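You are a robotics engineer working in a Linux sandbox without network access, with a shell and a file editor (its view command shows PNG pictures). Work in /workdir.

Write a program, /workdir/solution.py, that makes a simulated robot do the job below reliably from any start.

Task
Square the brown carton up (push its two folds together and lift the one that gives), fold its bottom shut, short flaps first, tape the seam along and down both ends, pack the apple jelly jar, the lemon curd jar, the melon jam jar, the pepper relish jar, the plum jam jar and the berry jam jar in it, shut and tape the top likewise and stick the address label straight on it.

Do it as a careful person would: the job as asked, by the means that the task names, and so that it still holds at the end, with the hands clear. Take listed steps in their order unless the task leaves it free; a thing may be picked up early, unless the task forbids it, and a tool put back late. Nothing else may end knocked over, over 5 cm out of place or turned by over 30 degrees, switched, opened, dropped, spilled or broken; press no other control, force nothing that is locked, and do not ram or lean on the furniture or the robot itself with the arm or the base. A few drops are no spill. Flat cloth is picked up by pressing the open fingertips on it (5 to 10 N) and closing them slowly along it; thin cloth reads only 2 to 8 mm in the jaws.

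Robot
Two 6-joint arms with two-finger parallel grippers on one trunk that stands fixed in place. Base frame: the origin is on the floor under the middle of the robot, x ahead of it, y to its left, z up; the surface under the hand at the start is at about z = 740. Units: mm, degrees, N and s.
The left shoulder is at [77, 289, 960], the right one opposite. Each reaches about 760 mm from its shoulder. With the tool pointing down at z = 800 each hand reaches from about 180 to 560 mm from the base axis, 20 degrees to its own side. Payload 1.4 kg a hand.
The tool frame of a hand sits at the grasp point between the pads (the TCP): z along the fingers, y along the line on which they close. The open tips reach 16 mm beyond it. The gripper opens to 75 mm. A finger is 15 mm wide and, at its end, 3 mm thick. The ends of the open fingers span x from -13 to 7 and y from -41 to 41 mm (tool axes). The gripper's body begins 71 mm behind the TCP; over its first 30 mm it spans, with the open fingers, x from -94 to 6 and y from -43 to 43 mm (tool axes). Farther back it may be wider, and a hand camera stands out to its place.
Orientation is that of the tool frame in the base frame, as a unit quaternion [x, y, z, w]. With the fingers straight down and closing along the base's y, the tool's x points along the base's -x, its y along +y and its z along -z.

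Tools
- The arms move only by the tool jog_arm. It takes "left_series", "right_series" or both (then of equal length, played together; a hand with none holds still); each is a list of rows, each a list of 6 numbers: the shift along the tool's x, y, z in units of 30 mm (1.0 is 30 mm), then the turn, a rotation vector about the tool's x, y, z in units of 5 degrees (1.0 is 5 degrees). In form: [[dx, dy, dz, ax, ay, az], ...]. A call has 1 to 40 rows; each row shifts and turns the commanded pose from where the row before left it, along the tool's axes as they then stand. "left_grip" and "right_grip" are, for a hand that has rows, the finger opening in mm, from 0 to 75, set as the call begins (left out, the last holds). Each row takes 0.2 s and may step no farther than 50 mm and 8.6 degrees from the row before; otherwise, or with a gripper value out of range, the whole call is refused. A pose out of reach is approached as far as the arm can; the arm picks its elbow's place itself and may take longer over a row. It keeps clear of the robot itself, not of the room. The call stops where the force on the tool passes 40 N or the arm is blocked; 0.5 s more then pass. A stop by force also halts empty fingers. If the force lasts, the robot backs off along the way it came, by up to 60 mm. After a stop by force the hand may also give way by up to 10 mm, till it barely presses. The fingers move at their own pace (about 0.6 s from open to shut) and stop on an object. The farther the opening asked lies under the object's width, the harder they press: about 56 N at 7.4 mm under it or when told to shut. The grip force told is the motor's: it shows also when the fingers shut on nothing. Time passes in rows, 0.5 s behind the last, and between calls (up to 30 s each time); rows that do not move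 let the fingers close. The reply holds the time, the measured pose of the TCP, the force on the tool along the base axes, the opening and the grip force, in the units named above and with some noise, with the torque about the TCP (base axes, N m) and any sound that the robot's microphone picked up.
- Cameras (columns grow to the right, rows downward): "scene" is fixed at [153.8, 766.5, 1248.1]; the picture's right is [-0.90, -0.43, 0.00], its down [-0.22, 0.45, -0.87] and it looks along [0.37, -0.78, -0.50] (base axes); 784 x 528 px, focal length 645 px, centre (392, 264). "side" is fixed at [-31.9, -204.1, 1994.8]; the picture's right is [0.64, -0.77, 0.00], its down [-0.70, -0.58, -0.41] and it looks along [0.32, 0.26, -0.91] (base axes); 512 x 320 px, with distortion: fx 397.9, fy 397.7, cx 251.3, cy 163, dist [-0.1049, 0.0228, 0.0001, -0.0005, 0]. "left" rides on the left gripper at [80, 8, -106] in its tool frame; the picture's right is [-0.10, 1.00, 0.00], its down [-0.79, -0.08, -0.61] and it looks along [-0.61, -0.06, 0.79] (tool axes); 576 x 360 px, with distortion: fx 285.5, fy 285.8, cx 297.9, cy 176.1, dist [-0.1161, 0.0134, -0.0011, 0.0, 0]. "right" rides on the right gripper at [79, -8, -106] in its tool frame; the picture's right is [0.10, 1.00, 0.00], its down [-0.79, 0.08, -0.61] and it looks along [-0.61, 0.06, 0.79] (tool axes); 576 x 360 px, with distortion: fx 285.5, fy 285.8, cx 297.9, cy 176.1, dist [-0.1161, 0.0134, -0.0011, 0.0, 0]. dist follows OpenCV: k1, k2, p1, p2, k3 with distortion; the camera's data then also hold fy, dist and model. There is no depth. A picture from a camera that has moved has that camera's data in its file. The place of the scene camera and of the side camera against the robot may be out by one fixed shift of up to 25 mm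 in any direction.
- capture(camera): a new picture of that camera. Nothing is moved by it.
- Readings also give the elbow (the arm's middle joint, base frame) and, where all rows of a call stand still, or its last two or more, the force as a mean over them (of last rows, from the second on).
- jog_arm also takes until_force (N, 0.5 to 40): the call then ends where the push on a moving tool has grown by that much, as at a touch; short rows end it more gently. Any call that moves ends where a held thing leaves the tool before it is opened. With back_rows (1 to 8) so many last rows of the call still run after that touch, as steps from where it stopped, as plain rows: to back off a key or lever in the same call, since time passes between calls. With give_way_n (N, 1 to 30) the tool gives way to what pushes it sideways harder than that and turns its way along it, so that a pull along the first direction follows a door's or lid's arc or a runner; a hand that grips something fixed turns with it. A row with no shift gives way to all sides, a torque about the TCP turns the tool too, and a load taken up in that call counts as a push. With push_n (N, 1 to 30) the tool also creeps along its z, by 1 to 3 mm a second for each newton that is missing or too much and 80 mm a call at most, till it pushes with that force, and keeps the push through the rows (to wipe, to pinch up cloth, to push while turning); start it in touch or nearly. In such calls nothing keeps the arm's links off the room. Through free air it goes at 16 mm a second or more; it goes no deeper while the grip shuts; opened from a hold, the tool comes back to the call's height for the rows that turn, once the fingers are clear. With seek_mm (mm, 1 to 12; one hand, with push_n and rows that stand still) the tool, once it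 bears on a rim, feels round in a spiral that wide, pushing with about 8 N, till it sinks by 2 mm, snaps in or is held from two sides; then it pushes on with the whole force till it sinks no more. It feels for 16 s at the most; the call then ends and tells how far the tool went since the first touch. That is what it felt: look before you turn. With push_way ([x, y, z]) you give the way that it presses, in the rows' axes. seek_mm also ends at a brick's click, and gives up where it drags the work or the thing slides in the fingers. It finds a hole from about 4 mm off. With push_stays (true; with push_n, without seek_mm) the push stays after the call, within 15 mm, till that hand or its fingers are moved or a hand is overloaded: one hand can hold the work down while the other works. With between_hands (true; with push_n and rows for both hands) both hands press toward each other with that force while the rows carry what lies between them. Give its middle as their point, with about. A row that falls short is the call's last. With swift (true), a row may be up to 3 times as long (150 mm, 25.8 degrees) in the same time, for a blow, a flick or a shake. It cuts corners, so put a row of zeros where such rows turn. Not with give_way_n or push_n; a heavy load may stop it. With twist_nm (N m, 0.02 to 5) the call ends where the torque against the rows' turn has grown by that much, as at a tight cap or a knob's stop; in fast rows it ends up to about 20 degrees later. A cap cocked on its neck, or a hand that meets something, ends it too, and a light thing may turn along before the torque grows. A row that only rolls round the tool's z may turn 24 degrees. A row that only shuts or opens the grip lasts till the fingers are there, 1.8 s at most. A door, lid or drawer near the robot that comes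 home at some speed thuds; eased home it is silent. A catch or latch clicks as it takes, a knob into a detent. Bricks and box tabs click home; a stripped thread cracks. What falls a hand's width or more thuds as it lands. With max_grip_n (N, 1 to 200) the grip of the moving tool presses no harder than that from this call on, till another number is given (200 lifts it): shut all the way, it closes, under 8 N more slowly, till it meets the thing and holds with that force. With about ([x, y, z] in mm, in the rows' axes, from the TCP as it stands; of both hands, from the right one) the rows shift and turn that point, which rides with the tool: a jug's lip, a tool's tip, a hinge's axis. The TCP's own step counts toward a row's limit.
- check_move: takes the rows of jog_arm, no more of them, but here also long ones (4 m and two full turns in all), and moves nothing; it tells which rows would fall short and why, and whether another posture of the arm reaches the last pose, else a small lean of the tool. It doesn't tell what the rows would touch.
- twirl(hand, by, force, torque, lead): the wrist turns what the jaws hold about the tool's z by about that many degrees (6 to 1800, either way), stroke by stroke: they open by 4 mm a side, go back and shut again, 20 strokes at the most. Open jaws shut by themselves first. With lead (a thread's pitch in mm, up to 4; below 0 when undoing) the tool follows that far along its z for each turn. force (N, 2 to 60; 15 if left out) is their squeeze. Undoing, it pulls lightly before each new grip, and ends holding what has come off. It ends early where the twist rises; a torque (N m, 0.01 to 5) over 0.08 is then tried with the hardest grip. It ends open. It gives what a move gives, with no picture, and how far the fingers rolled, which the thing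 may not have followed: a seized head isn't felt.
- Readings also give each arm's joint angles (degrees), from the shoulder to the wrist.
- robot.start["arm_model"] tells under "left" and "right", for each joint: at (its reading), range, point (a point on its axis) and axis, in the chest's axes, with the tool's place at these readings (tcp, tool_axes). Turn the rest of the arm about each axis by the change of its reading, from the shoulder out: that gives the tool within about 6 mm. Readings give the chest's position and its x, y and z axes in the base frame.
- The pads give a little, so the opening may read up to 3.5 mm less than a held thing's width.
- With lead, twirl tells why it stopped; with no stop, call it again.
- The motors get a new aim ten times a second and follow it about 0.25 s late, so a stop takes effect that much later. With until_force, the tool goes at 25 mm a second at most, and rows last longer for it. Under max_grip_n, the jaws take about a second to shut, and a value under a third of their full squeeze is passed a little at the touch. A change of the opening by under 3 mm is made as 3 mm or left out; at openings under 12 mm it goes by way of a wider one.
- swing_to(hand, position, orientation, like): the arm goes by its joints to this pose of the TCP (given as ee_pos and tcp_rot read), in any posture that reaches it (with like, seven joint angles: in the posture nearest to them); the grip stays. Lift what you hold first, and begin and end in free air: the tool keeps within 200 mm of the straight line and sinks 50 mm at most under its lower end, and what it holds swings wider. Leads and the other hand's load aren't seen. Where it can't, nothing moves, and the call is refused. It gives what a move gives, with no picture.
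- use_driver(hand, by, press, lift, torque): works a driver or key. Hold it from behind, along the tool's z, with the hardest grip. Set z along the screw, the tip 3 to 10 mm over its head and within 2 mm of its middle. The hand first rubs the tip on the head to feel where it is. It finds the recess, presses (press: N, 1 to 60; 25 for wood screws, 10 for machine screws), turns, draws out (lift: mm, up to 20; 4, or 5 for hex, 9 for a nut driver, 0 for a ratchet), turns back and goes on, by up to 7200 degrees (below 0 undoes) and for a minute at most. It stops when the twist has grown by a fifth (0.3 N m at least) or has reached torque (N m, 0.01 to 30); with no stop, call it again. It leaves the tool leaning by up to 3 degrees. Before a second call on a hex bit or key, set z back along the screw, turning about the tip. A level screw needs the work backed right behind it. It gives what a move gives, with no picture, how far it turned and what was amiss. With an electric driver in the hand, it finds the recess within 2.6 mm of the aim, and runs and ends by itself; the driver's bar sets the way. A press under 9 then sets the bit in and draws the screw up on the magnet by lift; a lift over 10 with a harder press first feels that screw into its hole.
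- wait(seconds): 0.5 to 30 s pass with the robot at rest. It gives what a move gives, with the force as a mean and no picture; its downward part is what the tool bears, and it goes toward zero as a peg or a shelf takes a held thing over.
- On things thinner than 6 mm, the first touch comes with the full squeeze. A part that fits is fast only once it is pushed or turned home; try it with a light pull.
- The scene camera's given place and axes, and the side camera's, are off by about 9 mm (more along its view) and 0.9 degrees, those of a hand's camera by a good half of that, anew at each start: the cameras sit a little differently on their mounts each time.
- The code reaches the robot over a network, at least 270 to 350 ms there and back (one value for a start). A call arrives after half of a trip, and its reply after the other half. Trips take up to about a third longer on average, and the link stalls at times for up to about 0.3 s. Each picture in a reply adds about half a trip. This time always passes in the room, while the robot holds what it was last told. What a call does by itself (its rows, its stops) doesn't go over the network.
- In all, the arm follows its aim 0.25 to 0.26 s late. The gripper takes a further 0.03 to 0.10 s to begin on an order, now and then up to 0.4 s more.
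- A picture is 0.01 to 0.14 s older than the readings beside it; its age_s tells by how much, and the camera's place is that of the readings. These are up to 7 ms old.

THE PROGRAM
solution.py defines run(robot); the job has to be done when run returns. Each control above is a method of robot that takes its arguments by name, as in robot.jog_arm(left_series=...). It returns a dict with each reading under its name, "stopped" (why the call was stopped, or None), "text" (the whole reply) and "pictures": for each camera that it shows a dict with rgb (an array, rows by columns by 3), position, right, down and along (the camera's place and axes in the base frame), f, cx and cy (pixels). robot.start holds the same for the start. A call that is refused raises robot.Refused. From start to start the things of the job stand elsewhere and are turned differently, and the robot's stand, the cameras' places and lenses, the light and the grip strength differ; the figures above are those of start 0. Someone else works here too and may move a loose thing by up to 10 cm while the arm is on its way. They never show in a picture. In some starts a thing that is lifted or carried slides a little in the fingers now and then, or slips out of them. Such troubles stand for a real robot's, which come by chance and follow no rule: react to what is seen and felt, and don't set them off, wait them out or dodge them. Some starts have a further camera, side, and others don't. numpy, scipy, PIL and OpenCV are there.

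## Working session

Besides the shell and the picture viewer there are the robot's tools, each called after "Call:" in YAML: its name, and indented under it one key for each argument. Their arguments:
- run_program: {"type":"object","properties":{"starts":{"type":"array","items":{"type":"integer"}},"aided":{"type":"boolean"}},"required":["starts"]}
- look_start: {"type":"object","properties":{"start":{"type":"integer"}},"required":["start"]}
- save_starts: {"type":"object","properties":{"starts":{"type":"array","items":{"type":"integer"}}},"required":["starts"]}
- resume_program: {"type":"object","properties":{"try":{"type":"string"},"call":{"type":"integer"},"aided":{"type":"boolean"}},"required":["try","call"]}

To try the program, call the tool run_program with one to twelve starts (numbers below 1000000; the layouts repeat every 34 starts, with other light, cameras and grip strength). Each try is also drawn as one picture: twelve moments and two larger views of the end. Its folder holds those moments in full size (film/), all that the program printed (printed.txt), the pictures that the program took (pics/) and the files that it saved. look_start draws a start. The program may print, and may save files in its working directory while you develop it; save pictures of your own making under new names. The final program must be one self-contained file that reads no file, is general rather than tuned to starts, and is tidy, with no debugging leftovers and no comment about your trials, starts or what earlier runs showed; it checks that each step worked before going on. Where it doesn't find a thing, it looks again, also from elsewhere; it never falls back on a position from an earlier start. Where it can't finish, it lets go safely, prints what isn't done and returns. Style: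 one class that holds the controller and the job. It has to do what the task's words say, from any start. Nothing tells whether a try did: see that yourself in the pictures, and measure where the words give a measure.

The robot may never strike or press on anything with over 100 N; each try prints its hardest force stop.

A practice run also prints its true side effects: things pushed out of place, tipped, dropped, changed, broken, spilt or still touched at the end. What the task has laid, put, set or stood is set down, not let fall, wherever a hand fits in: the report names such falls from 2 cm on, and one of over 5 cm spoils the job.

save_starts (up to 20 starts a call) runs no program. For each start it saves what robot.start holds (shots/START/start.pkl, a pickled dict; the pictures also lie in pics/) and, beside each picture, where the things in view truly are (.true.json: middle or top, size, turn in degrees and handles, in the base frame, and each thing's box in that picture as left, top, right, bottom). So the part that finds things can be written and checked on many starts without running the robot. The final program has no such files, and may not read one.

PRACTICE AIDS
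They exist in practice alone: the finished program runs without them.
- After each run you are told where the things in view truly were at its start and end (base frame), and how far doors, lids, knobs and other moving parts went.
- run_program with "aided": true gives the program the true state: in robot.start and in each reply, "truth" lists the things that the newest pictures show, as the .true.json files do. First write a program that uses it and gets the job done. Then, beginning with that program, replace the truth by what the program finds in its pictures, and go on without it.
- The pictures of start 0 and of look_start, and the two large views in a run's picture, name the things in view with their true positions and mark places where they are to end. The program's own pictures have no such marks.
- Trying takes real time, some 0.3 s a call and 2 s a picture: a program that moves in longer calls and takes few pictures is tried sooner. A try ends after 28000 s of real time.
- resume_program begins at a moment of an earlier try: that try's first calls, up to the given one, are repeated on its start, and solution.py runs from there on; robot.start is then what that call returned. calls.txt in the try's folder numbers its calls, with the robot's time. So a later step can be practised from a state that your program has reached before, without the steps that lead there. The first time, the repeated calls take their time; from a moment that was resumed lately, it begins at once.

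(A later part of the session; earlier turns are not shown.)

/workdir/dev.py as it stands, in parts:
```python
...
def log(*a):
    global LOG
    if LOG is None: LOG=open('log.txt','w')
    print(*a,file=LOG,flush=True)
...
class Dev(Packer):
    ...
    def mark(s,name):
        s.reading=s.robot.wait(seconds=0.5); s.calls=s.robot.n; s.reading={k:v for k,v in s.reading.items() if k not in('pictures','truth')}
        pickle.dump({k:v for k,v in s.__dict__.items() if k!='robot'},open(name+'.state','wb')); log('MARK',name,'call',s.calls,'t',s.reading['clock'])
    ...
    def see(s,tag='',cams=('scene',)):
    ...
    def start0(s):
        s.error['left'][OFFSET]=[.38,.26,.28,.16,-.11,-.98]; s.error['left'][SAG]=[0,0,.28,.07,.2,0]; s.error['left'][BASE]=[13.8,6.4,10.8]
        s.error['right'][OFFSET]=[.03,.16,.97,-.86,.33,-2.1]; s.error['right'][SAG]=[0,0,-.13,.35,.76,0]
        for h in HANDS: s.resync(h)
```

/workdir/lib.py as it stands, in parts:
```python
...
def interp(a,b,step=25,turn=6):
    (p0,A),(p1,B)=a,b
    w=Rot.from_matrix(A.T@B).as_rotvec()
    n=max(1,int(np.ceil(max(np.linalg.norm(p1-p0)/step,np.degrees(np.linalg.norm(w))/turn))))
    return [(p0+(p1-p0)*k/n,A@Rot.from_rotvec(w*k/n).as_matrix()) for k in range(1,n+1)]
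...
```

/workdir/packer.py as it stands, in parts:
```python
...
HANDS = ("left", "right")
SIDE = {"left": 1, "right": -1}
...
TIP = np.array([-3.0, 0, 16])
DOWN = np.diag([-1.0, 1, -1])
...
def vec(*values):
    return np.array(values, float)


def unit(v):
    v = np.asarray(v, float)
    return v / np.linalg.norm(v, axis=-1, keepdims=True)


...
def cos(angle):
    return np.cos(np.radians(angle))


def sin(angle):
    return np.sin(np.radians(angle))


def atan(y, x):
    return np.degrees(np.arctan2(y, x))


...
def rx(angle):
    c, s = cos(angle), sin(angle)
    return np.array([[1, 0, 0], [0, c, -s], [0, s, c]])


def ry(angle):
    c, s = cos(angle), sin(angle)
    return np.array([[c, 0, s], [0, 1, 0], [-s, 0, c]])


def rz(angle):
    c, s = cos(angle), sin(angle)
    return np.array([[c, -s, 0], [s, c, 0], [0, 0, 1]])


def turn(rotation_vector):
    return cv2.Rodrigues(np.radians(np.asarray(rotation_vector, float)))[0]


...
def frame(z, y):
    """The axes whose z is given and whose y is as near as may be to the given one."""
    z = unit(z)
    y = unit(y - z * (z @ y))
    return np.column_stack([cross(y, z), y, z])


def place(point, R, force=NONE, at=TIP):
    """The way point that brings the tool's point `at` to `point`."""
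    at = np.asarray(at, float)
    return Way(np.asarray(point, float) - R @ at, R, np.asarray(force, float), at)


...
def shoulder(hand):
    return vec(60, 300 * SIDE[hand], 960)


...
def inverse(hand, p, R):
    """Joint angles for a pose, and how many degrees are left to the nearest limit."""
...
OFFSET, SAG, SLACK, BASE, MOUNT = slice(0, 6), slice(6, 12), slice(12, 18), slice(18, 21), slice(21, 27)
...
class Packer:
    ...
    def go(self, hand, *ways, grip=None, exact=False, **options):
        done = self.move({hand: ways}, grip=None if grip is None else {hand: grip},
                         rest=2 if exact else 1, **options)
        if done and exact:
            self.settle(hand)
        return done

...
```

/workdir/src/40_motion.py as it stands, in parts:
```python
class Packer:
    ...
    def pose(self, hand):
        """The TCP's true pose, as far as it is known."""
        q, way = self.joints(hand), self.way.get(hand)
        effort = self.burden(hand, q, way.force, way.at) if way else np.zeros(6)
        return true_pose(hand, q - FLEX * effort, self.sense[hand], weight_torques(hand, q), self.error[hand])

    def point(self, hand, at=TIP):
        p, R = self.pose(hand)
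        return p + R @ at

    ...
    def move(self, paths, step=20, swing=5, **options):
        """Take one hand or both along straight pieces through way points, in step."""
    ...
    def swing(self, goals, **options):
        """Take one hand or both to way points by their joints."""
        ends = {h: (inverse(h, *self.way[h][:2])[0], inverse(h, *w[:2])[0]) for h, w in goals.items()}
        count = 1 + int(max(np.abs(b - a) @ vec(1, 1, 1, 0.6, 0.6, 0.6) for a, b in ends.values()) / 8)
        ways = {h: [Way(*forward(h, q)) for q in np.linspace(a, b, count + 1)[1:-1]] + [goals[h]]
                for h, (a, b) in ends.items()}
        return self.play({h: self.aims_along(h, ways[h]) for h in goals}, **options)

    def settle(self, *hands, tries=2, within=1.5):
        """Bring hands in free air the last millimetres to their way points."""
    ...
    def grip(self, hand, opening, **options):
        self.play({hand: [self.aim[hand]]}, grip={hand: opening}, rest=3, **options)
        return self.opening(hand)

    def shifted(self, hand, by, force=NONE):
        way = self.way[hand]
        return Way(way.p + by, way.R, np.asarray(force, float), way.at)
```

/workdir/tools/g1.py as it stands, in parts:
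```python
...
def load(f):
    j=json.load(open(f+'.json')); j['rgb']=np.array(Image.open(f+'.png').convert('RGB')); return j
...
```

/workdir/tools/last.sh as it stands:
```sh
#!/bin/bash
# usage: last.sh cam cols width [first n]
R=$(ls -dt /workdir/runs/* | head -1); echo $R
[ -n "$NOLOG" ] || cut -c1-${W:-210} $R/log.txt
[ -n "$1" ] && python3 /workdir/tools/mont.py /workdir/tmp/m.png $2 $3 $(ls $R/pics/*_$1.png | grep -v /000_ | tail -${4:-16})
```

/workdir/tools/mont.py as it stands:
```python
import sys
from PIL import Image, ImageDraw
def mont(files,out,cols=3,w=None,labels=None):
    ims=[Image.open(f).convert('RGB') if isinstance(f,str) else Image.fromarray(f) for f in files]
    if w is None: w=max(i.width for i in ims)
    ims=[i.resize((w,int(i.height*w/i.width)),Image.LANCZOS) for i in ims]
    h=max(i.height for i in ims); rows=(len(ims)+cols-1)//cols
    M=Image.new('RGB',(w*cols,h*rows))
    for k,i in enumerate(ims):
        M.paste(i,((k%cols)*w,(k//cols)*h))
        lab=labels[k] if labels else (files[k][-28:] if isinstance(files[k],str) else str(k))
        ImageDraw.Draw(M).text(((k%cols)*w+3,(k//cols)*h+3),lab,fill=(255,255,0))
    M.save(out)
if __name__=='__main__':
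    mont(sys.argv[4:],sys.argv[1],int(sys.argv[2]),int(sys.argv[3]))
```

View /workdir/tmp/m.png

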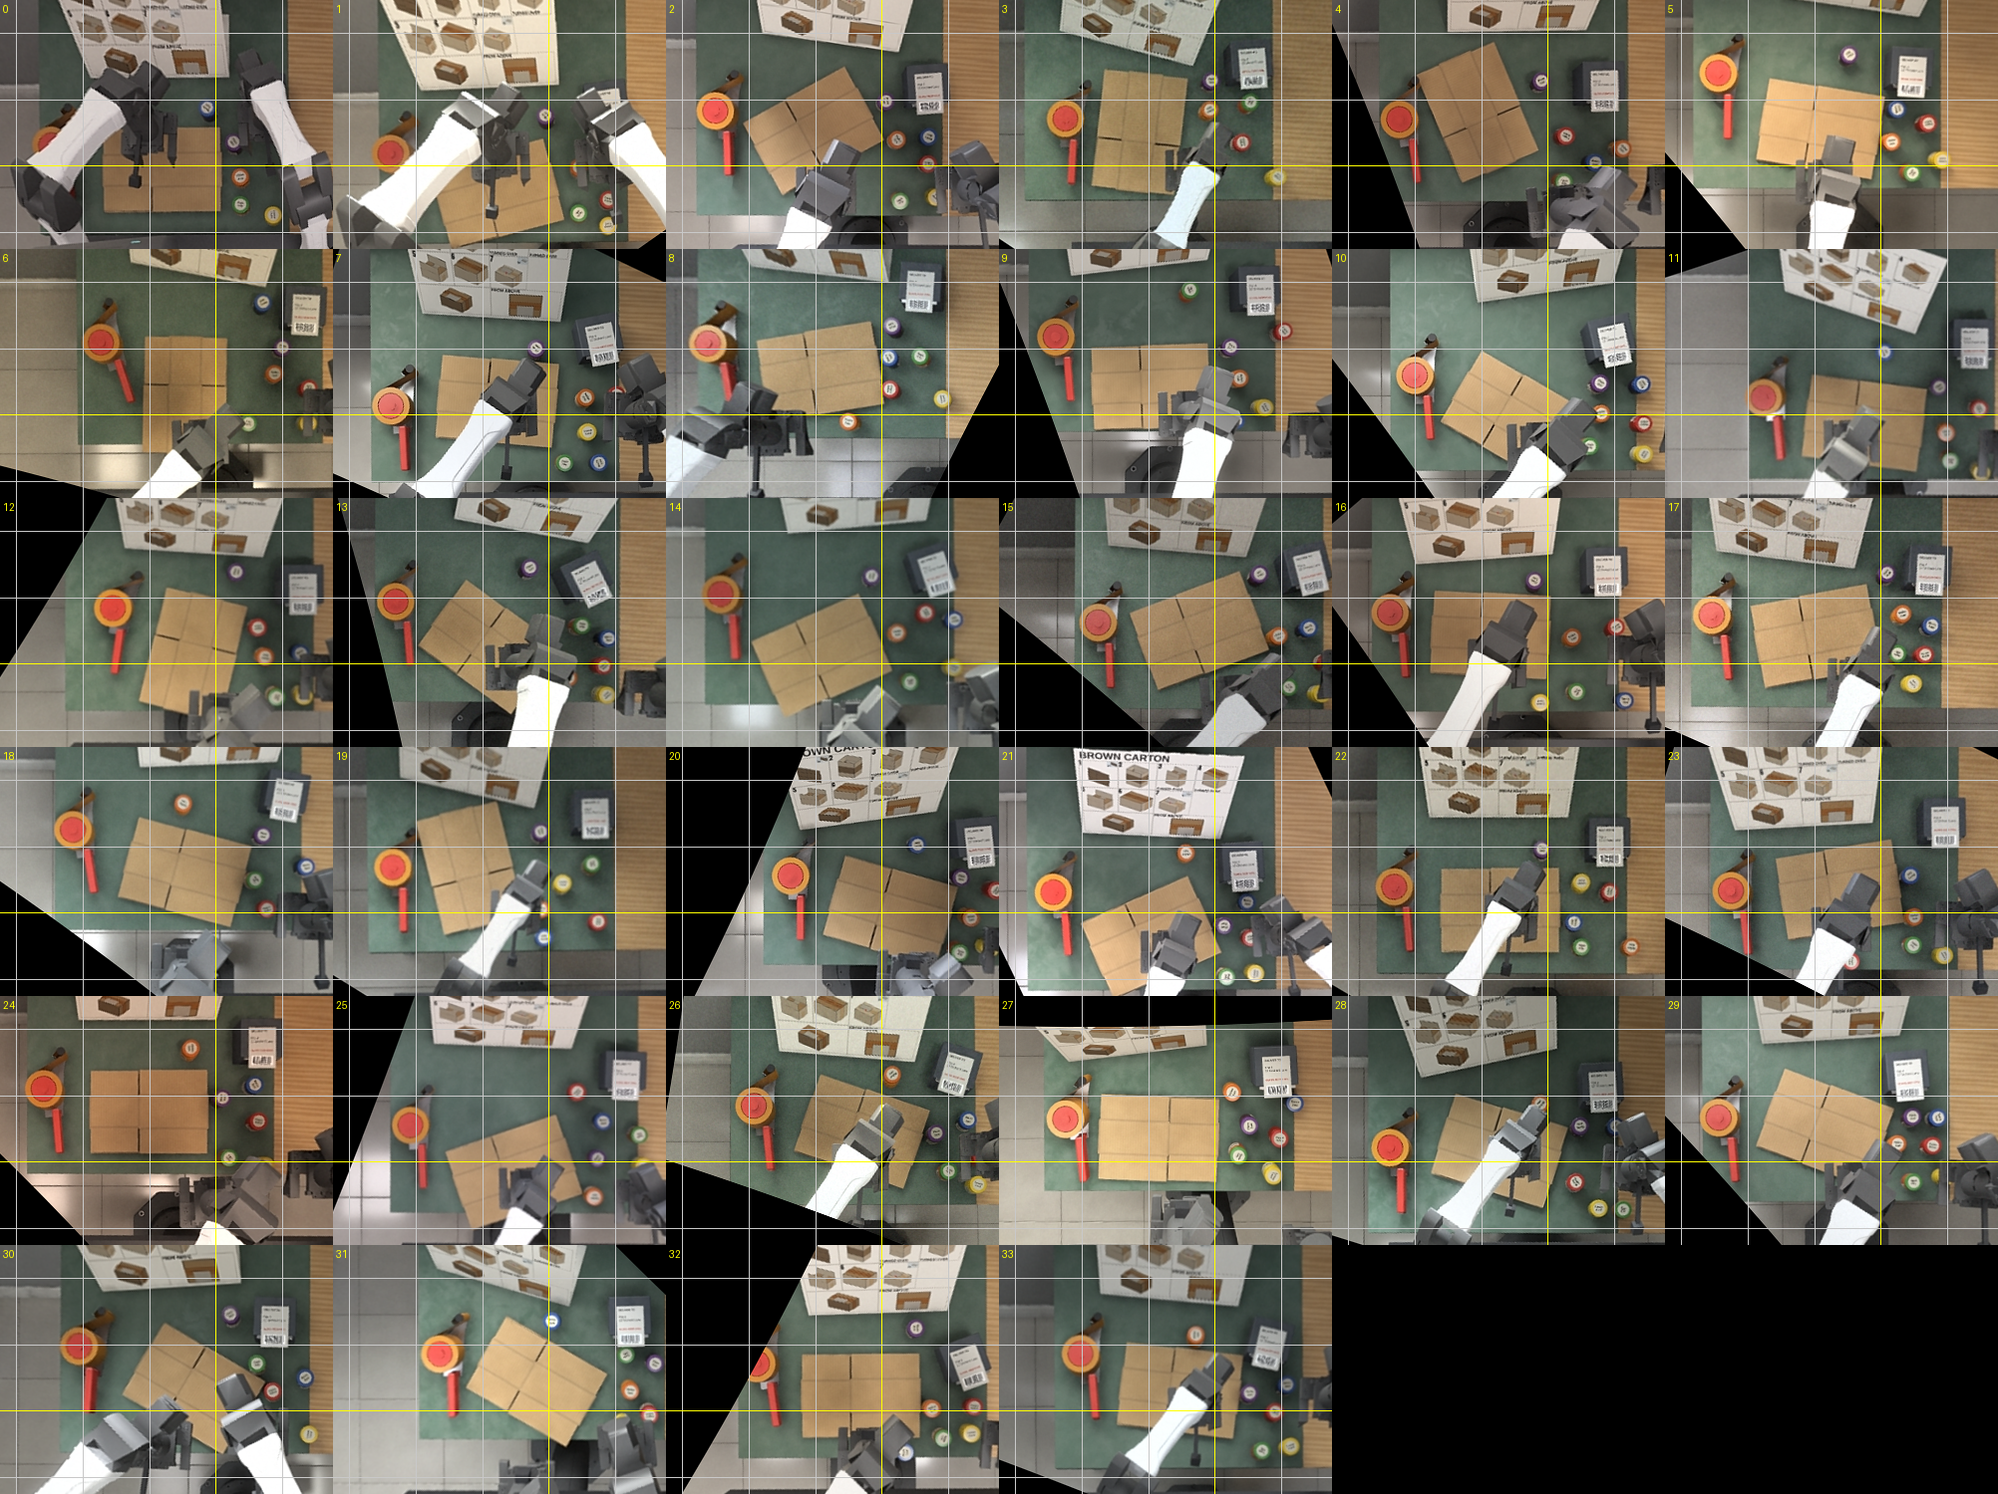

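```bash
cd /workdir; cat >> dev.py <<'E'
def parts(th,fl):
    e,n,a=np.eye(3); s=cos(th)*e+sin(th)*n; si=sin(th)*e-cos(th)*n
    W={'front':(105*e,n,89,51.5),'back':(105*e+150*s,-n,89,51.5),'left':(75*s,si,85,47.5),'right':(210*e+75*s,-si,85,47.5)}
    o={}
    for k,(c,inn,far,h) in W.items():
        o['brown carton'+('' if k=='front' else f' {k} wall')]=c
        for end,sg in(('bottom',1),('top',-1)):
            nm=f'brown carton {k} {end} flap'; f=fl.get(nm,0); o[nm]=c+sg*a*(h+(far-h)*cos(f))+inn*(far-h)*sin(f)
    return o
def tube(T):
    """origin (corner A, mid height), frame (e,n,a), theta from fresh truth"""
    F={k:t for k,t in T.items() if t['fresh']}
    th=[t['now'] if 'back' not in k else 180-t['now'] for k,t in F.items() if k.endswith(' wall')]; th=np.mean(th)
    P=parts(th,{k:t['now'] for k,t in F.items() if 'flap' in k}); ks=[k for k in P if k in F]
    A=np.array([P[k] for k in ks]); B=np.array([F[k]['centre'] for k in ks],float)
    R=Rotation.align_vectors(B-B.mean(0),A-A.mean(0))[0].as_matrix(); o=B.mean(0)-R@A.mean(0)
    return o,R,th
def margin(h,ways): return round(min(inverse(h,w.p,w.R)[1] for w in ways))
E
cat > tmp/t.py <<'E'
from dev import *
# pinch of the back flap, lying -> standing
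for h in HANDS:
 for beta in (15,30,40):
  for roll in (90,-90):
   for droop in (0,20):
    s=-SIDE[h]; O=ry(droop)@rz(s*beta)@ry(-90)@DOWN@rz(roll)
    P0=vec(280,40,871); P1=vec(470,40,966)
    m=[margin(h,[place(P0*(1-t)+P1*t+Z*60*sin(180*t),ry((90-droop)*t)@O)]) for t in np.linspace(0,1,6)]
    print(h,beta,roll,droop,m,margin(h,[place(P0-50*O[:,2],O)]))
E
python3 -c "exec(open('tmp/t.py').read())"
```

```text
left 15 90 0 [-27, 24, 45, 41, 26, -13] -32
left 15 90 20 [22, 35, 48, 36, 23, -13] 22
left 15 -90 0 [-53, 7, 0, -1, 1, 4] -63
left 15 -90 20 [-2, -4, -4, -2, 1, 4] -16
left 30 90 0 [-42, 13, 34, 46, 33, 13] -54
left 30 90 20 [9, 22, 44, 42, 30, 13] 3
left 30 -90 0 [-64, 3, 8, 5, 5, 7] -89
left 30 -90 20 [-12, 6, 4, 4, 5, 7] -18
left 40 90 0 [-52, 7, 28, 50, 37, 20] -72
left 40 90 20 [-1, 16, 38, 46, 34, 20] -7
left 40 -90 0 [-66, 3, 11, 8, 7, 8] -96
left 40 -90 20 [-26, 9, 7, 6, 7, 8] -67
right 15 90 0 [-26, 2, -7, -9, -8, -5] -31
right 15 90 20 [-7, -12, -12, -11, -8, -5] -19
right 15 -90 0 [-9, 32, 44, 32, 14, -51] -12
right 15 -90 20 [28, 45, 39, 27, 9, -51] 23
right 30 90 0 [-35, 11, 1, -3, -5, -3] -48
right 30 90 20 [6, -1, -5, -6, -5, -3] 2
right 30 -90 0 [-19, 30, 48, 40, 25, -11] -26
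right 30 -90 20 [27, 38, 47, 36, 22, -11] 21
right 40 90 0 [-38, 14, 4, -1, -4, -3] -56
right 40 90 20 [-2, 3, -2, -4, -4, -3] -8
right 40 -90 0 [-26, 23, 41, 44, 31, 12] -37
right 40 -90 20 [15, 31, 49, 40, 29, 12] 11
```

```bash
cd /workdir; cat > exp1.py <<'E'
from dev import *
L,R=HANDS
def tl(h,t,x=380): return rx(-SIDE[h]*t)@ry(-np.interp(x,[400,520],[0,25]))@DOWN
def feel(d,hands,force,tries=3):
    """press with force, re-anchoring on the measured point"""
    for i in range(tries):
        ws={}
        for h in hands:
            w=d.way[h]; f=np.array(force[h],float); u=unit(f); p=w.p+w.R@w.at
            ws[h]=[place(p+u*((d.point(h,w.at)-p)@u),w.R,f,w.at)]
        d.move(ws,creep=16)
    return {h:d.point(h,d.way[h].at) for h in hands}
def opencarton(d,x,yA):
    y={L:yA,R:yA-360}; O={h:tl(h,18,x) for h in HANDS}
    d.swing({h:place([x,y[h]+SIDE[h]*14,815],O[h]) for h in HANDS},grip={L:0,R:0})
    d.move({h:[place([x,y[h]+SIDE[h]*14,755],O[h])] for h in HANDS},step=12); d.settle(L,R)
    d.move({h:[place([x,y[h]+SIDE[h]*14,740],O[h],[0,0,-3])] for h in HANDS},step=5)
    P=feel(d,HANDS,{h:[0,0,-3] for h in HANDS},2)
    for h in HANDS: d.error[h][BASE][2]+=740-P[h][2]; log(d.error[h][BASE])
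    d.move({h:[place([x,y[h]+SIDE[h]*14,744],O[h]),place([x,y[h]+SIDE[h]*2,743],O[h],[0,-SIDE[h]*4,0])] for h in HANDS},step=4,creep=16)
    P=feel(d,HANDS,{h:[0,-SIDE[h]*5,0] for h in HANDS},1); y0={h:P[h][1] for h in HANDS}; log(y0)
    def at(th,F):
        s=150*(1-cos(th)); t=np.interp(th,[50,90],[18,38])
        return {L:[place([x,y0[L]-s,743],tl(L,t,x),[0,-F,0])],R:[place([x,y0[R],743+148*sin(th)-np.interp(th,[50,90],[0,14])],tl(R,np.interp(th,[50,90],[18,28]),x),[0,F,0])]}
    for F,th in ((16,0),(16,10),(10,20),(6,35),(4,50),(3,70),(3,80),(3,90)): d.move(at(th,F),step=5,creep=16 if th<25 else None); th>15 and d.see(th)
    w=d.way[R]; p=w.p+w.R@TIP
    d.move({R:[place(p+[0,-45,0],w.R),place(p+[0,-110,-10],w.R),place(p+[0,-150,60],w.R)],L:[d.shifted(L,[0,0,0]),d.shifted(L,[0,0,0]),d.shifted(L,[0,60,80])]},step=10); d.see('free')
E
cat > solution.py <<'E'
import sys; sys.path.insert(0,'/workdir')
from exp1 import *
@safe
def run(robot):
    d=Dev(robot); d.start0()
    opencarton(d,380,335)
    d.swing({R:place([330,-280,950],DOWN),L:place([250,250,950],ry(-20)@DOWN)})
    d.see('lying',('scene','side')); o,F,th=tube(d.T); log(o,F,th); d.mark('lying')
    e,n,a=F.T; beta=25; droop=20
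    P=o+150*(cos(th)*e+sin(th)*n)+70*e+a*(126-22)
    O=turn(-e*droop)@turn(-Z*beta)@frame(-a,n*1.0)
    if O[:,0]@e>0: O=O@rz(180)
    at=vec(-3,0,8); log(margin(L,[place(P-50*O[:,2],O,at=at),place(P,O,at=at)]))
    d.swing({L:place(P+a*60+Z*20,O,at=at)},grip={L:40}); d.go(L,place(P+a*35,O,at=at),exact=True); d.go(L,place(P,O,at=at),step=8); d.see('around',('scene','left'))
    log(d.grip(L,0)); d.see('pinched'); d.holding=L
    P1=vec(484,70,740+251-22)
    for t in (.2,.4,.6,.8,1):
        d.go(L,place(P*(1-t)+P1*t+Z*(70*sin(180*t)+10*t),turn(-e*(90-droop)*t)@O,at=at),step=12); d.see(t)
    d.go(L,d.shifted(L,[0,0,-14]),step=5); d.see('down'); d.holding=None
    d.grip(L,30); d.go(L,d.shifted(L,-60*d.way[L].R[:,2])); d.see('standing',('scene','side')); log(*tube(d.T)); d.mark('standing')
E
```

```text
(no output)
```

Call:
run_program:
  starts: [0]
  aided: true

```text
start 0: the program ran to its end; ended at 51 s after 33 calls; force stops 1, the hardest at 40 N; side effects: parcel right is still touched; parcel back is still touched; parcel left is still touched; picture: runs/029_start0/film.png
truly, at the start (base frame, mm): brown carton middle [380.0, 230.0, 742.0], turned -90.0 degrees; apple jelly jar middle [265.0, -85.0, 761.0], turned -99.0 degrees; brown carton inside top [335.0, 230.0, 818.0], turned -90.0 degrees; lemon curd jar middle [234.0, -181.0, 761.0], turned -174.0 degrees; melon jam jar middle [347.0, -85.0, 761.0], turned -81.0 degrees; pepper relish jar middle [356.0, -225.0, 761.0], turned -9.0 degrees; plum jam jar middle [450.0, -66.0, 761.0], turned -143.0 degrees; berry jam jar middle [552.0, 11.0, 761.0], turned 52.0 degrees; address label middle [550.0, -160.0, 815.0], turned -90.0 degrees; brown carton back bottom flap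 middle [291.0, 80.0, 751.0], turned to 0.0 degrees (shut 90.0, open 0.0); brown carton back wall middle [380.0, 80.0, 751.0], turned to 178.0 degrees (shut 90.0, open 0.0); brown carton right bottom flap middle [295.0, 50.0, 744.0], turned to -0.0 degrees (shut 90.0, open 0.0); brown carton right wall middle [380.0, 50.0, 744.0], turned to 2.0 degrees (shut 90.0, open 0.0); brown carton front bottom flap middle [291.0, 230.0, 742.0], turned to 0.0 degrees (shut 90.0, open 0.0); brown carton back top flap middle [469.0, 80.0, 751.0], turned to 0.0 degrees (shut 90.0, open 0.0); brown carton left bottom flap middle [295.0, 260.0, 748.0], turned to 0.0 degrees (shut 90.0, open 0.0)
truly, at the end (base frame, mm): brown carton middle [386.0, 133.0, 744.0], turned -91.0 degrees; apple jelly jar middle [265.0, -85.0, 761.0], turned -99.0 degrees; brown carton inside top [342.0, 133.0, 821.0], turned -91.0 degrees; lemon curd jar middle [234.0, -181.0, 761.0], turned -174.0 degrees; melon jam jar middle [346.0, -85.0, 761.0], turned -80.0 degrees; pepper relish jar middle [356.0, -225.0, 761.0], turned -9.0 degrees; plum jam jar middle [450.0, -66.0, 761.0], turned -143.0 degrees; berry jam jar middle [552.0, 11.0, 761.0], turned 52.0 degrees; address label middle [550.0, -160.0, 815.0], turned -90.0 degrees; brown carton left wall middle [388.0, 211.0, 816.0], turned to 67.7 degrees (shut 90.0, open 0.0); brown carton right wall middle [385.0, -3.0, 814.0], turned to 67.7 degrees (shut 90.0, open 0.0); brown carton left bottom flap middle [303.0, 212.0, 817.0], turned to 0.0 degrees (shut 90.0, open 0.0); brown carton back wall middle [386.0, 76.0, 886.0], turned to 112.3 degrees (shut 90.0, open 0.0); brown carton left top flap middle [473.0, 210.0, 815.0], turned to 0.0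 degrees (shut 90.0, open 0.0); brown carton right bottom flap middle [300.0, -1.0, 815.0], turned to -0.0 degrees (shut 90.0, open 0.0); brown carton right top flap middle [470.0, -4.0, 813.0], turned to -0.0 degrees (shut 90.0, open 0.0)
truly, parts that move: brown carton back bottom flap turns from 90 (shut) to 0 (open) degrees: 0 at the start, 0 to 0 on the way, 0 at the end; brown carton back wall turns from 90 (shut) to 0 (open) degrees: 178 at the start, 112.1 to 178 on the way, 112.3 at the end; brown carton right bottom flap turns from 90 (shut) to 0 (open) degrees: -0 at the start, -0 to -0 on the way, -0 at the end; brown carton right wall turns from 90 (shut) to 0 (open) degrees: 2 at the start, 2 to 67.9 on the way, 67.7 at the end; brown carton front bottom flap turns from 90 (shut) to 0 (open) degrees: 0 at the start, 0 to 0 on the way, 0 at the end; brown carton back top flap turns from 90 (shut) to 0 (open) degrees: 0 at the start, 0 to 0 on the way, 0 at the end; brown carton left bottom flap turns from 90 (shut) to 0 (open) degrees: 0 at the start, 0 to 0 on the way, 0 at the end; brown carton left wall turns from 90 (shut) to 0 (open) degrees: 2 at the start, 2 to 67.9 on the way, 67.7 at the end
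```

```bash
cd /workdir; W=150 tools/last.sh scene 4 390 16
```

```text
/workdir/runs/029_start0
[13.8  6.4  3.5]
[0.  0.  0.3]
{'left': np.float64(339.92474092514124), 'right': np.float64(-30.771239011670588)}
T 20 root=[383.0, 221.0, 742.0] yaw=-90.0 tilt=0 bw=158 lbf=0 ltf=0 lw=22 rbf=-0 rtf=-0 rw=22
T 35 root=[384.0, 202.0, 742.0] yaw=-89.0 tilt=0 bw=143 lbf=0 ltf=0 lw=37 rbf=-0 rtf=-0 rw=37
T 50 root=[385.0, 182.0, 745.0] yaw=-90.0 tilt=1 bw=134 lbf=0 ltf=0 lw=46 rbf=-0 rtf=-0 rw=46
T 70 root=[385.0, 149.0, 743.0] yaw=-91.0 tilt=0 bw=118 lbf=0 ltf=0 lw=62 rbf=-0 rtf=-0 rw=62
   !! 32 stopped in row 6 (left hand): the force on the tool passed its limit at 40 N (the readings []
T ABORT root=[386.0, 133.0, 744.0] yaw=-91.0 tilt=0 bw=112 lbf=0 ltf=0 lw=68 rbf=-0 rtf=-0 rw=68
```

```bash
cd /workdir
python3 - <<'E'
s=open('exp1.py').read()
s=s.replace("s=150*(1-cos(th)); t=np.interp(th,[50,90],[18,38])","s=np.interp(th,[55,90],[0,70]); t=np.interp(th,[60,90],[18,34]); up=np.interp(th,[45,58],[0,12])")
s=s.replace("place([x,y0[L]-s,743],tl","place([x,y0[L]-s-up*cos(th)/max(sin(th),.5),743+up],tl").replace("R:[place([x,y0[R],743+148","R:[place([x,y0[R]-s+150*(1-cos(th)),743+148")
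s=s.replace("(3,70),(3,80),(3,90)","(3,58),(3,70),(3,80),(3,94)")
open('exp1.py','w').write(s)
E
```

```text
(no output)
```

Call:
run_program:
  starts: [0]
  aided: true

```text
start 0: the program ran to its end; ended at 77 s after 45 calls; force stops 0; side effects: none; picture: runs/030_start0/film.png
truly, at the start (base frame, mm): brown carton middle [380.0, 230.0, 742.0], turned -90.0 degrees; apple jelly jar middle [265.0, -85.0, 761.0], turned -99.0 degrees; brown carton inside top [335.0, 230.0, 818.0], turned -90.0 degrees; lemon curd jar middle [234.0, -181.0, 761.0], turned -174.0 degrees; melon jam jar middle [347.0, -85.0, 761.0], turned -81.0 degrees; pepper relish jar middle [356.0, -225.0, 761.0], turned -9.0 degrees; plum jam jar middle [450.0, -66.0, 761.0], turned -143.0 degrees; berry jam jar middle [552.0, 11.0, 761.0], turned 52.0 degrees; address label middle [550.0, -160.0, 815.0], turned -90.0 degrees; brown carton back bottom flap middle [291.0, 80.0, 751.0], turned to 0.0 degrees (shut 90.0, open 0.0); brown carton back wall middle [380.0, 80.0, 751.0], turned to 178.0 degrees (shut 90.0, open 0.0); brown carton right bottom flap middle [295.0, 50.0, 744.0], turned to -0.0 degrees (shut 90.0, open 0.0); brown carton right wall middle [380.0, 50.0, 744.0], turned to 2.0 degrees (shut 90.0, open 0.0); brown carton front bottom flap middle [291.0, 230.0, 742.0], turned to 0.0 degrees (shut 90.0, open 0.0); brown carton back top flap middle [469.0, 80.0, 751.0], turned to 0.0 degrees (shut 90.0, open 0.0); brown carton left bottom flap middle [295.0, 260.0, 748.0], turned to 0.0 degrees (shut 90.0, open 0.0)
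truly, at the end (base frame, mm): brown carton middle [379.0, 162.0, 742.0], turned -90.0 degrees; apple jelly jar middle [265.0, -85.0, 761.0], turned -99.0 degrees; brown carton inside top [334.0, 162.0, 818.0], turned -90.0 degrees; lemon curd jar middle [234.0, -181.0, 761.0], turned -174.0 degrees; melon jam jar middle [346.0, -85.0, 761.0], turned -81.0 degrees; pepper relish jar middle [356.0, -225.0, 761.0], turned -9.0 degrees; plum jam jar middle [450.0, -66.0, 761.0], turned -143.0 degrees; berry jam jar middle [552.0, 11.0, 761.0], turned 52.0 degrees; address label middle [550.0, -160.0, 815.0], turned -90.0 degrees; brown carton back bottom flap middle [289.0, 33.0, 821.0], turned to 0.0 degrees (shut 90.0, open 0.0); brown carton left bottom flap middle [294.0, 203.0, 783.0], turned to 0.0 degrees (shut 90.0, open 0.0); brown carton front bottom flap middle [290.0, 162.0, 742.0], turned to 0.0 degrees (shut 90.0, open 0.0); brown carton right bottom flap middle [293.0, -8.0, 780.0], turned to -0.0 degrees (shut 90.0, open 0.0); brown carton back wall middle [378.0, 32.0, 821.0], turned to 149.8 degrees (shut 90.0, open 0.0); brown carton left wall middle [379.0, 203.0, 783.0], turned to 30.2 degrees (shut 90.0, open 0.0); brown carton right wall middle [378.0, -9.0, 780.0], turned to 30.2 degrees (shut 90.0, open 0.0)
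truly, parts that move: brown carton back bottom flap turns from 90 (shut) to 0 (open) degrees: 0 at the start, 0 to 0 on the way, 0 at the end; brown carton back wall turns from 90 (shut) to 0 (open) degrees: 178 at the start, 78.3 to 178 on the way, 149.8 at the end; brown carton right bottom flap turns from 90 (shut) to 0 (open) degrees: -0 at the start, -0 to -0 on the way, -0 at the end; brown carton right wall turns from 90 (shut) to 0 (open) degrees: 2 at the start, 2 to 101.7 on the way, 30.2 at the end; brown carton front bottom flap turns from 90 (shut) to 0 (open) degrees: 0 at the start, 0 to 0 on the way, 0 at the end; brown carton back top flap turns from 90 (shut) to 0 (open) degrees: 0 at the start, 0 to 0 on the way, 0 at the end; brown carton left bottom flap turns from 90 (shut) to 0 (open) degrees: 0 at the start, 0 to 0 on the way, 0 at the end; brown carton left wall turns from 90 (shut) to 0 (open) degrees: 2 at the start, 2 to 101.7 on the way, 30.2 at the end
```

```bash
cd /workdir; W=150 tools/last.sh scene 4 390 12
```

```text
/workdir/runs/030_start0
[13.8  6.4  3.6]
[0.  0.  0.3]
{'left': np.float64(339.91599709568777), 'right': np.float64(-30.87911897746035)}
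T 20 root=[381.0, 228.0, 743.0] yaw=-89.0 tilt=1 bw=158 lbf=0 ltf=0 lw=22 rbf=-0 rtf=-0 rw=22
T 35 root=[382.0, 228.0, 743.0] yaw=-90.0 tilt=0 bw=141 lbf=0 ltf=0 lw=39 rbf=-0 rtf=-0 rw=39
T 50 root=[382.0, 223.0, 743.0] yaw=-90.0 tilt=1 bw=124 lbf=0 ltf=0 lw=56 rbf=-0 rtf=-0 rw=56
T 58 root=[380.0, 214.0, 747.0] yaw=-89.0 tilt=3 bw=114 lbf=0 ltf=0 lw=66 rbf=-0 rtf=-0 rw=66
T 70 root=[380.0, 200.0, 747.0] yaw=-89.0 tilt=3 bw=106 lbf=0 ltf=0 lw=74 rbf=-0 rtf=-0 rw=74
T 80 bw=93 fbf=0 lbf=0 ltf=0 lw=87 rbf=-0 rtf=-0 rw=87
T 94 root=[381.0, 159.0, 748.0] yaw=-91.0 tilt=4 bw=78 lbf=0 ltf=1 lw=102 rbf=-0 rtf=-0 rw=102
T free root=[380.0, 161.0, 742.0] yaw=-91.0 tilt=0 bbf=0 bw=136 lbf=0 ltf=1 lw=44 rw=44
T lying root=[380.0, 161.0, 742.0] yaw=-91.0 tilt=0 bbf=0 bw=136 fbf=0 lbf=0 ltf=1 lw=44 rbf=-0
[381.6 266.9 744.4] [[-0. -0. -1.]
 [-1.  0.  0.]
 [ 0.  1. -0.]] 44.400000000000006
MARK lying call 43 t 69.6
-4
   !! 44  ["left hand out of reach, approached as far as the arm can: row 29 (row 29: the arm would meet the robot's body; short by 4.0 mm and 2.0 deg
T ABORT root=[379.0, 162.0, 742.0] yaw=-90.0 tilt=0 bbf=0 bw=150 fbf=0 lbf=0 lw=30 rbf=-0 rw=30
```

```bash
cd /workdir; cat > solution.py <<'E'
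import sys; sys.path.insert(0,'/workdir')
from exp1 import *
@safe
def run(robot):
    d=Dev(robot,'030_start0/lying'); d.see('lying',('scene','side')); o,F,th=tube(d.T); h=R
    d.swing({L:place([330,380,950],DOWN)})
    e,n,a=F.T; beta=25; droop=20
    P=o+150*(cos(th)*e+sin(th)*n)+75*e+a*(126-22)
    O=turn(-e*droop)@turn(Z*beta)@frame(-a,n*1.0)
    if O[:,0]@e<0: O=O@rz(180)
    at=vec(-3,0,8); log(P,margin(h,[place(P+a*50,O,at=at),place(P,O,at=at)]))
    d.swing({h:place(P+a*50+Z*40,O,at=at)},grip={h:40}); d.go(h,place(P+a*40,O,at=at),exact=True); d.go(h,place(P,O,at=at),step=8); d.see('around',('scene','right'))
    log(d.grip(h,0)); d.see('pinched'); d.holding=h
    P1=vec(440,40,740+251-22)
    for t in (.2,.4,.6,.8,1):
        d.go(h,place(P*(1-t)+P1*t+Z*(60*sin(180*t)+10*t),turn(-e*(90-droop)*t)@O,at=at),step=12); d.see(t)
    d.go(h,d.shifted(h,[0,0,-14]),step=5); d.see('down'); d.holding=None
    d.grip(h,30); d.go(h,d.shifted(h,-50*d.way[h].R[:,2])); d.see('standing',('scene','side')); log(*tube(d.T)); d.mark('standing')
E
```

```text
(no output)
```

Call:
resume_program:
  try: "030_start0"
  call: 43
  aided: true

```text
start 0: the program ran to its end; ended at 84 s after 5 calls; force stops 0; side effects: none; picture: runs/031_start0/film.png
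truly, at the start (base frame, mm): brown carton middle [380.0, 230.0, 742.0], turned -90.0 degrees; apple jelly jar middle [265.0, -85.0, 761.0], turned -99.0 degrees; brown carton inside top [335.0, 230.0, 818.0], turned -90.0 degrees; lemon curd jar middle [234.0, -181.0, 761.0], turned -174.0 degrees; melon jam jar middle [347.0, -85.0, 761.0], turned -81.0 degrees; pepper relish jar middle [356.0, -225.0, 761.0], turned -9.0 degrees; plum jam jar middle [450.0, -66.0, 761.0], turned -143.0 degrees; berry jam jar middle [552.0, 11.0, 761.0], turned 52.0 degrees; address label middle [550.0, -160.0, 815.0], turned -90.0 degrees; brown carton back bottom flap middle [291.0, 80.0, 751.0], turned to 0.0 degrees (shut 90.0, open 0.0); brown carton back wall middle [380.0, 80.0, 751.0], turned to 178.0 degrees (shut 90.0, open 0.0); brown carton right bottom flap middle [295.0, 50.0, 744.0], turned to -0.0 degrees (shut 90.0, open 0.0); brown carton right wall middle [380.0, 50.0, 744.0], turned to 2.0 degrees (shut 90.0, open 0.0); brown carton front bottom flap middle [291.0, 230.0, 742.0], turned to 0.0 degrees (shut 90.0, open 0.0); brown carton back top flap middle [469.0, 80.0, 751.0], turned to 0.0 degrees (shut 90.0, open 0.0); brown carton left bottom flap middle [295.0, 260.0, 748.0], turned to 0.0 degrees (shut 90.0, open 0.0)
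truly, at the end (base frame, mm): brown carton middle [381.0, 176.0, 742.0], turned -93.0 degrees; apple jelly jar middle [265.0, -85.0, 761.0], turned -99.0 degrees; brown carton inside top [336.0, 178.0, 818.0], turned -93.0 degrees; lemon curd jar middle [234.0, -181.0, 761.0], turned -174.0 degrees; melon jam jar middle [346.0, -85.0, 761.0], turned -81.0 degrees; pepper relish jar middle [356.0, -225.0, 761.0], turned -9.0 degrees; plum jam jar middle [450.0, -66.0, 761.0], turned -143.0 degrees; berry jam jar middle [552.0, 11.0, 761.0], turned 52.0 degrees; address label middle [550.0, -160.0, 815.0], turned -90.0 degrees; brown carton back bottom flap middle [286.0, 70.0, 847.0], turned to 0.0 degrees (shut 90.0, open 0.0); brown carton right bottom flap middle [287.0, 19.0, 793.0], turned to -0.0 degrees (shut 90.0, open 0.0); brown carton back wall middle [375.0, 65.0, 847.0], turned to 137.7 degrees (shut 90.0, open 0.0); brown carton right wall middle [372.0, 14.0, 793.0], turned to 42.3 degrees (shut 90.0, open 0.0); brown carton front bottom flap middle [292.0, 180.0, 742.0], turned to 0.0 degrees (shut 90.0, open 0.0); brown carton left bottom flap middle [299.0, 231.0, 796.0], turned to 0.0 degrees (shut 90.0, open 0.0); brown carton back top flap middle [463.0, 60.0, 847.0], turned to 0.0 degrees (shut 90.0, open 0.0)
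truly, parts that move: brown carton back bottom flap turns from 90 (shut) to 0 (open) degrees: 0 at the start, 0 to 0 on the way, 0 at the end; brown carton back wall turns from 90 (shut) to 0 (open) degrees: 178 at the start, 78.3 to 178 on the way, 137.7 at the end; brown carton right bottom flap turns from 90 (shut) to 0 (open) degrees: -0 at the start, -0 to -0 on the way, -0 at the end; brown carton right wall turns from 90 (shut) to 0 (open) degrees: 2 at the start, 2 to 101.7 on the way, 42.3 at the end; brown carton front bottom flap turns from 90 (shut) to 0 (open) degrees: 0 at the start, 0 to 0 on the way, 0 at the end; brown carton back top flap turns from 90 (shut) to 0 (open) degrees: 0 at the start, 0 to 0 on the way, 0 at the end; brown carton left bottom flap turns from 90 (shut) to 0 (open) degrees: 0 at the start, 0 to 0 on the way, 0 at the end; brown carton left wall turns from 90 (shut) to 0 (open) degrees: 2 at the start, 2 to 101.7 on the way, 44.4 at the end
```

```bash
cd /workdir; W=150 tools/last.sh scene 4 390 12
```

```text
/workdir/runs/031_start0
resumed 030_start0/lying drift [array([-0.1,  0.1, -0.2]), array([-0.1,  0. ,  0. ])]
T lying root=[380.0, 161.0, 742.0] yaw=-91.0 tilt=0 bbf=0 bw=136 fbf=0 lbf=0 ltf=1 lw=44 rbf=-0
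[274.9  86.1 849. ] 29
   !! 47 stopped in row 34 (right hand): the arm was blocked (arm near the robot's body); the comma []
T ABORT root=[381.0, 176.0, 742.0] yaw=-93.0 tilt=0 bbf=0 btf=0 bw=138 fbf=0 lbf=0 rbf=-0 rw=42
```

View /workdir/tmp/m.png

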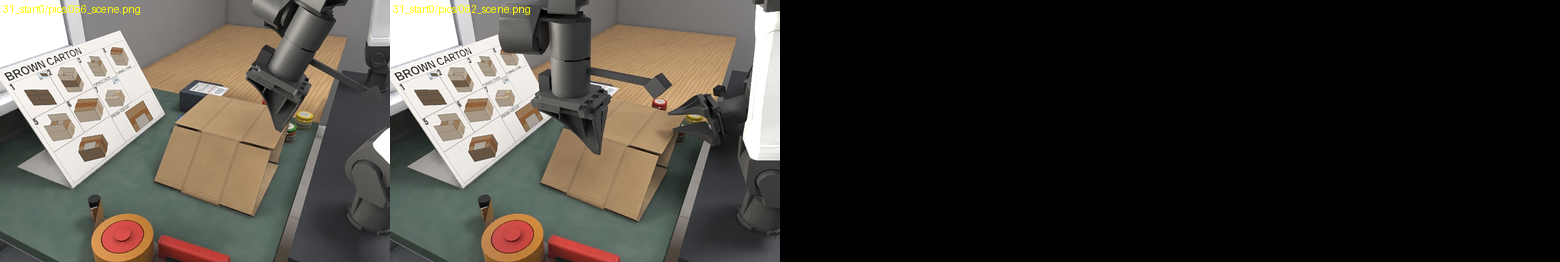

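```bash
cd /workdir
cat >> exp1.py <<'E'
def jarR(h,P,tilt,roll=0):
    v=P-shoulder(h); return rz(atan(v[1],v[0]))@ry(-tilt)@DOWN@rz(roll)
def movejar(d,h,P,Q,tilt,roll=0):
    P=vec(*P[:2],764); Q=vec(*Q[:2],766); O=jarR(h,P,tilt,roll); O2=jarR(h,Q,tilt,roll); at=vec(-3,0,4)
    d.swing({h:place(P+Z*80,O,at=at)},grip={h:75}); d.go(h,place(P+Z*45,O,at=at),exact=True); d.go(h,place(P,O,at=at),step=10)
    log('jar',d.grip(h,40),d.reading[h+'_grasp_force']); d.holding=h; f0=np.array(d.reading[h+'_ft_force'])
    d.load[h]=(1.2,at); d.go(h,place(P+Z*80,O,at=at)); log(f0,d.reading[h+'_ft_force'],d.pose(h)[0]-d.way[h].p)
    d.swing({h:place(Q+Z*80,O2,at=at)}); d.go(h,place(Q+Z*15,O2,at=at)); d.load[h]=(0,at); d.go(h,place(Q-Z*3,O2,at=at),step=5); d.holding=None
    d.grip(h,75); d.go(h,place(Q+Z*80,O2,at=at))
E
python3 - <<'E'
s=open('/workdir/exp1.py').read()
s=s.replace("[place(p+[0,-45,0],w.R),place(p+[0,-110,-10],w.R),place(p+[0,-150,60],w.R)],L:[d.shifted(L,[0,0,0]),d.shifted(L,[0,0,0]),d.shifted(L,[0,60,80])]},step=10)","[place(p+[0,-45,-5],w.R),place(p+[0,-110,-25],w.R),place(p+[0,-150,-25],w.R),place(p+[0,-150,60],w.R)],L:[d.shifted(L,[0,0,0]),d.shifted(L,[0,0,0]),d.shifted(L,[0,30,10]),d.shifted(L,[0,60,80])]},step=5)")
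open('/workdir/exp1.py','w').write(s)
E
cat > solution.py <<'E'
import sys; sys.path.insert(0,'/workdir')
from exp1 import *
@safe
def run(robot):
    d=Dev(robot); d.start0(); d.error[L][BASE][2]=3.5
    d.swing({L:place([330,330,950],DOWN)})
    movejar(d,R,vec(552,11,0),vec(560,-380,0),35); movejar(d,R,vec(450,-66,0),vec(460,-400,0),10); movejar(d,R,vec(347,-85,0),vec(360,-400,0),0,60)
    d.swing({L:place([380,170,800],ry(-10)@DOWN),R:place([330,-250,950],DOWN)},grip={L:60})
    d.go(L,place([380,170,752],ry(-10)@DOWN,[0,0,-3]),step=8); P=feel(d,[L],{L:[0,0,-5]},2)[L]
    d.go(L,place(P+[100,-10,0],ry(-10)@DOWN,[3.5,0,-5]),step=8); d.go(L,place(d.point(L),d.way[L].R)); d.go(L,d.shifted(L,[0,0,70])); d.see('dragged')
    c=d.T['brown carton']['centre']; opencarton(d,c[0],c[1]+105)
    d.swing({R:place([330,-280,950],DOWN),L:place([330,380,950],DOWN)})
    d.see('lying',('scene','side')); o,F,th=tube(d.T); log(o,th); d.mark('lying'); h=R
    e,n,a=F.T; beta=30; droop=15
    P=o+150*(cos(th)*e+sin(th)*n)+75*e+a*(126-22)
    O=turn(-e*droop)@turn(Z*beta)@frame(-a,n*1.0)
    if O[:,0]@e<0: O=O@rz(180)
    at=vec(-3,0,8); log(P,margin(h,[place(P+a*50,O,at=at),place(P,O,at=at)]))
    d.swing({h:place(P+a*60+Z*70+e*40,O,at=at)},grip={h:40}); d.go(h,place(P+a*45,O,at=at),exact=True); d.go(h,place(P,O,at=at),step=8); d.see('around',('scene','right'))
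    log(d.grip(h,0)); d.see('pinched'); d.holding=h
    P1=vec(460,20,740+251-22)
    for t in (.2,.4,.6,.8,1):
        d.go(h,place(P*(1-t)+P1*t+Z*(60*sin(180*t)+10*t),turn(-e*(90-droop)*t)@O,at=at),step=12); d.see(t)
    d.go(h,d.shifted(h,[0,0,-14]),step=5); d.see('down'); d.holding=None
    d.grip(h,30); d.go(h,d.shifted(h,-50*d.way[h].R[:,2])); d.see('standing',('scene','side')); log(*tube(d.T)); d.mark('standing')
E
```

```text
(no output)
```

Call:
run_program:
  starts: [0]
  aided: true

```text
start 0: the program ran to its end; ended at 138 s after 70 calls; force stops 0; side effects: parcel is still touched; parcel right is still touched; parcel back is still touched; picture: runs/032_start0/film.png
truly, at the start (base frame, mm): brown carton middle [380.0, 230.0, 742.0], turned -90.0 degrees; apple jelly jar middle [265.0, -85.0, 761.0], turned -99.0 degrees; brown carton inside top [335.0, 230.0, 818.0], turned -90.0 degrees; lemon curd jar middle [234.0, -181.0, 761.0], turned -174.0 degrees; melon jam jar middle [347.0, -85.0, 761.0], turned -81.0 degrees; pepper relish jar middle [356.0, -225.0, 761.0], turned -9.0 degrees; plum jam jar middle [450.0, -66.0, 761.0], turned -143.0 degrees; berry jam jar middle [552.0, 11.0, 761.0], turned 52.0 degrees; address label middle [550.0, -160.0, 815.0], turned -90.0 degrees; brown carton back bottom flap middle [291.0, 80.0, 751.0], turned to 0.0 degrees (shut 90.0, open 0.0); brown carton back wall middle [380.0, 80.0, 751.0], turned to 178.0 degrees (shut 90.0, open 0.0); brown carton right bottom flap middle [295.0, 50.0, 744.0], turned to -0.0 degrees (shut 90.0, open 0.0); brown carton right wall middle [380.0, 50.0, 744.0], turned to 2.0 degrees (shut 90.0, open 0.0); brown carton front bottom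 flap middle [291.0, 230.0, 742.0], turned to 0.0 degrees (shut 90.0, open 0.0); brown carton back top flap middle [469.0, 80.0, 751.0], turned to 0.0 degrees (shut 90.0, open 0.0); brown carton left bottom flap middle [295.0, 260.0, 748.0], turned to 0.0 degrees (shut 90.0, open 0.0)
truly, at the end (base frame, mm): brown carton middle [499.0, 214.0, 742.0], turned -88.0 degrees; apple jelly jar middle [265.0, -85.0, 761.0], turned -99.0 degrees; brown carton inside top [454.0, 212.0, 819.0], turned -88.0 degrees; lemon curd jar middle [234.0, -181.0, 761.0], turned -174.0 degrees; melon jam jar middle [355.0, -401.0, 761.0], turned -136.0 degrees; pepper relish jar middle [356.0, -225.0, 761.0], turned -9.0 degrees; plum jam jar middle [454.0, -405.0, 761.0], turned 171.0 degrees; berry jam jar middle [556.0, -376.0, 761.0], turned 9.0 degrees; address label middle [550.0, -159.0, 815.0], turned -90.0 degrees; brown carton left wall middle [498.0, 244.0, 752.0], turned to 4.4 degrees (shut 90.0, open 0.0); brown carton right wall middle [504.0, 33.0, 747.0], turned to 4.4 degrees (shut 90.0, open 0.0); brown carton left bottom flap middle [413.0, 241.0, 752.0], turned to 0.0 degrees (shut 90.0, open 0.0); brown carton right bottom flap middle [419.0, 31.0, 747.0], turned to -0.0 degrees (shut 90.0, open 0.0); brown carton back wall middle [503.0, 64.0, 757.0], turned to 175.6 degrees (shut 90.0, open 0.0); brown carton left top flap middle [583.0, 246.0, 752.0], turned to 0.0 degrees (shut 90.0, open 0.0); brown carton back bottom flap middle [415.0, 61.0, 757.0], turned to 0.0 degrees (shut 90.0, open 0.0)
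truly, parts that move: brown carton back bottom flap turns from 90 (shut) to 0 (open) degrees: 0 at the start, 0 to 0 on the way, 0 at the end; brown carton back wall turns from 90 (shut) to 0 (open) degrees: 178 at the start, 175.6 to 178 on the way, 175.6 at the end; brown carton right bottom flap turns from 90 (shut) to 0 (open) degrees: -0 at the start, -0 to -0 on the way, -0 at the end; brown carton right wall turns from 90 (shut) to 0 (open) degrees: 2 at the start, 2 to 4.4 on the way, 4.4 at the end; brown carton front bottom flap turns from 90 (shut) to 0 (open) degrees: 0 at the start, 0 to 0.1 on the way, 0.1 at the end; brown carton back top flap turns from 90 (shut) to 0 (open) degrees: 0 at the start, 0 to 0 on the way, 0 at the end; brown carton left bottom flap turns from 90 (shut) to 0 (open) degrees: 0 at the start, 0 to 0 on the way, 0 at the end; brown carton left wall turns from 90 (shut) to 0 (open) degrees: 2 at the start, 2 to 4.4 on the way, 4.4 at the end
```

```bash
cd /workdir; W=150 tools/last.sh scene 4 390 12
```

```text
/workdir/runs/032_start0
jar 50.2 55.6
[-0.1  0.8  5.2] [-0.2, 0.2, -3.2] [-0.4 -1.5 -7.2]
jar 49.8 55.9
[0.3 0.9 4. ] [-0.3, 0.8, -4.1] [ 0.7 -3.6 -0.8]
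jar 49.5 53.8
[ 1.9 -0.1  4.3] [0.1, -0.8, -2.9] [ 0.9  0.1 -0.2]
T dragged root=[498.0, 215.0, 742.0] yaw=-89.0 tilt=0 bbf=0 bw=178 fbf=0 ftf=0 lbf=0 lw=2 rw=2
[13.8  6.4  0.1]
[ 0.   0.  -2.6]
{'left': np.float64(325.0167078101266), 'right': np.float64(-46.830870378588145)}
   !! 69 stopped in row 3 (right hand): the arm was blocked; the commanded pose is now the measured []
T ABORT root=[499.0, 214.0, 742.0] yaw=-88.0 tilt=0 bw=176 lbf=0 ltf=0 lw=4 rbf=-0 rtf=-0 rw=4
```

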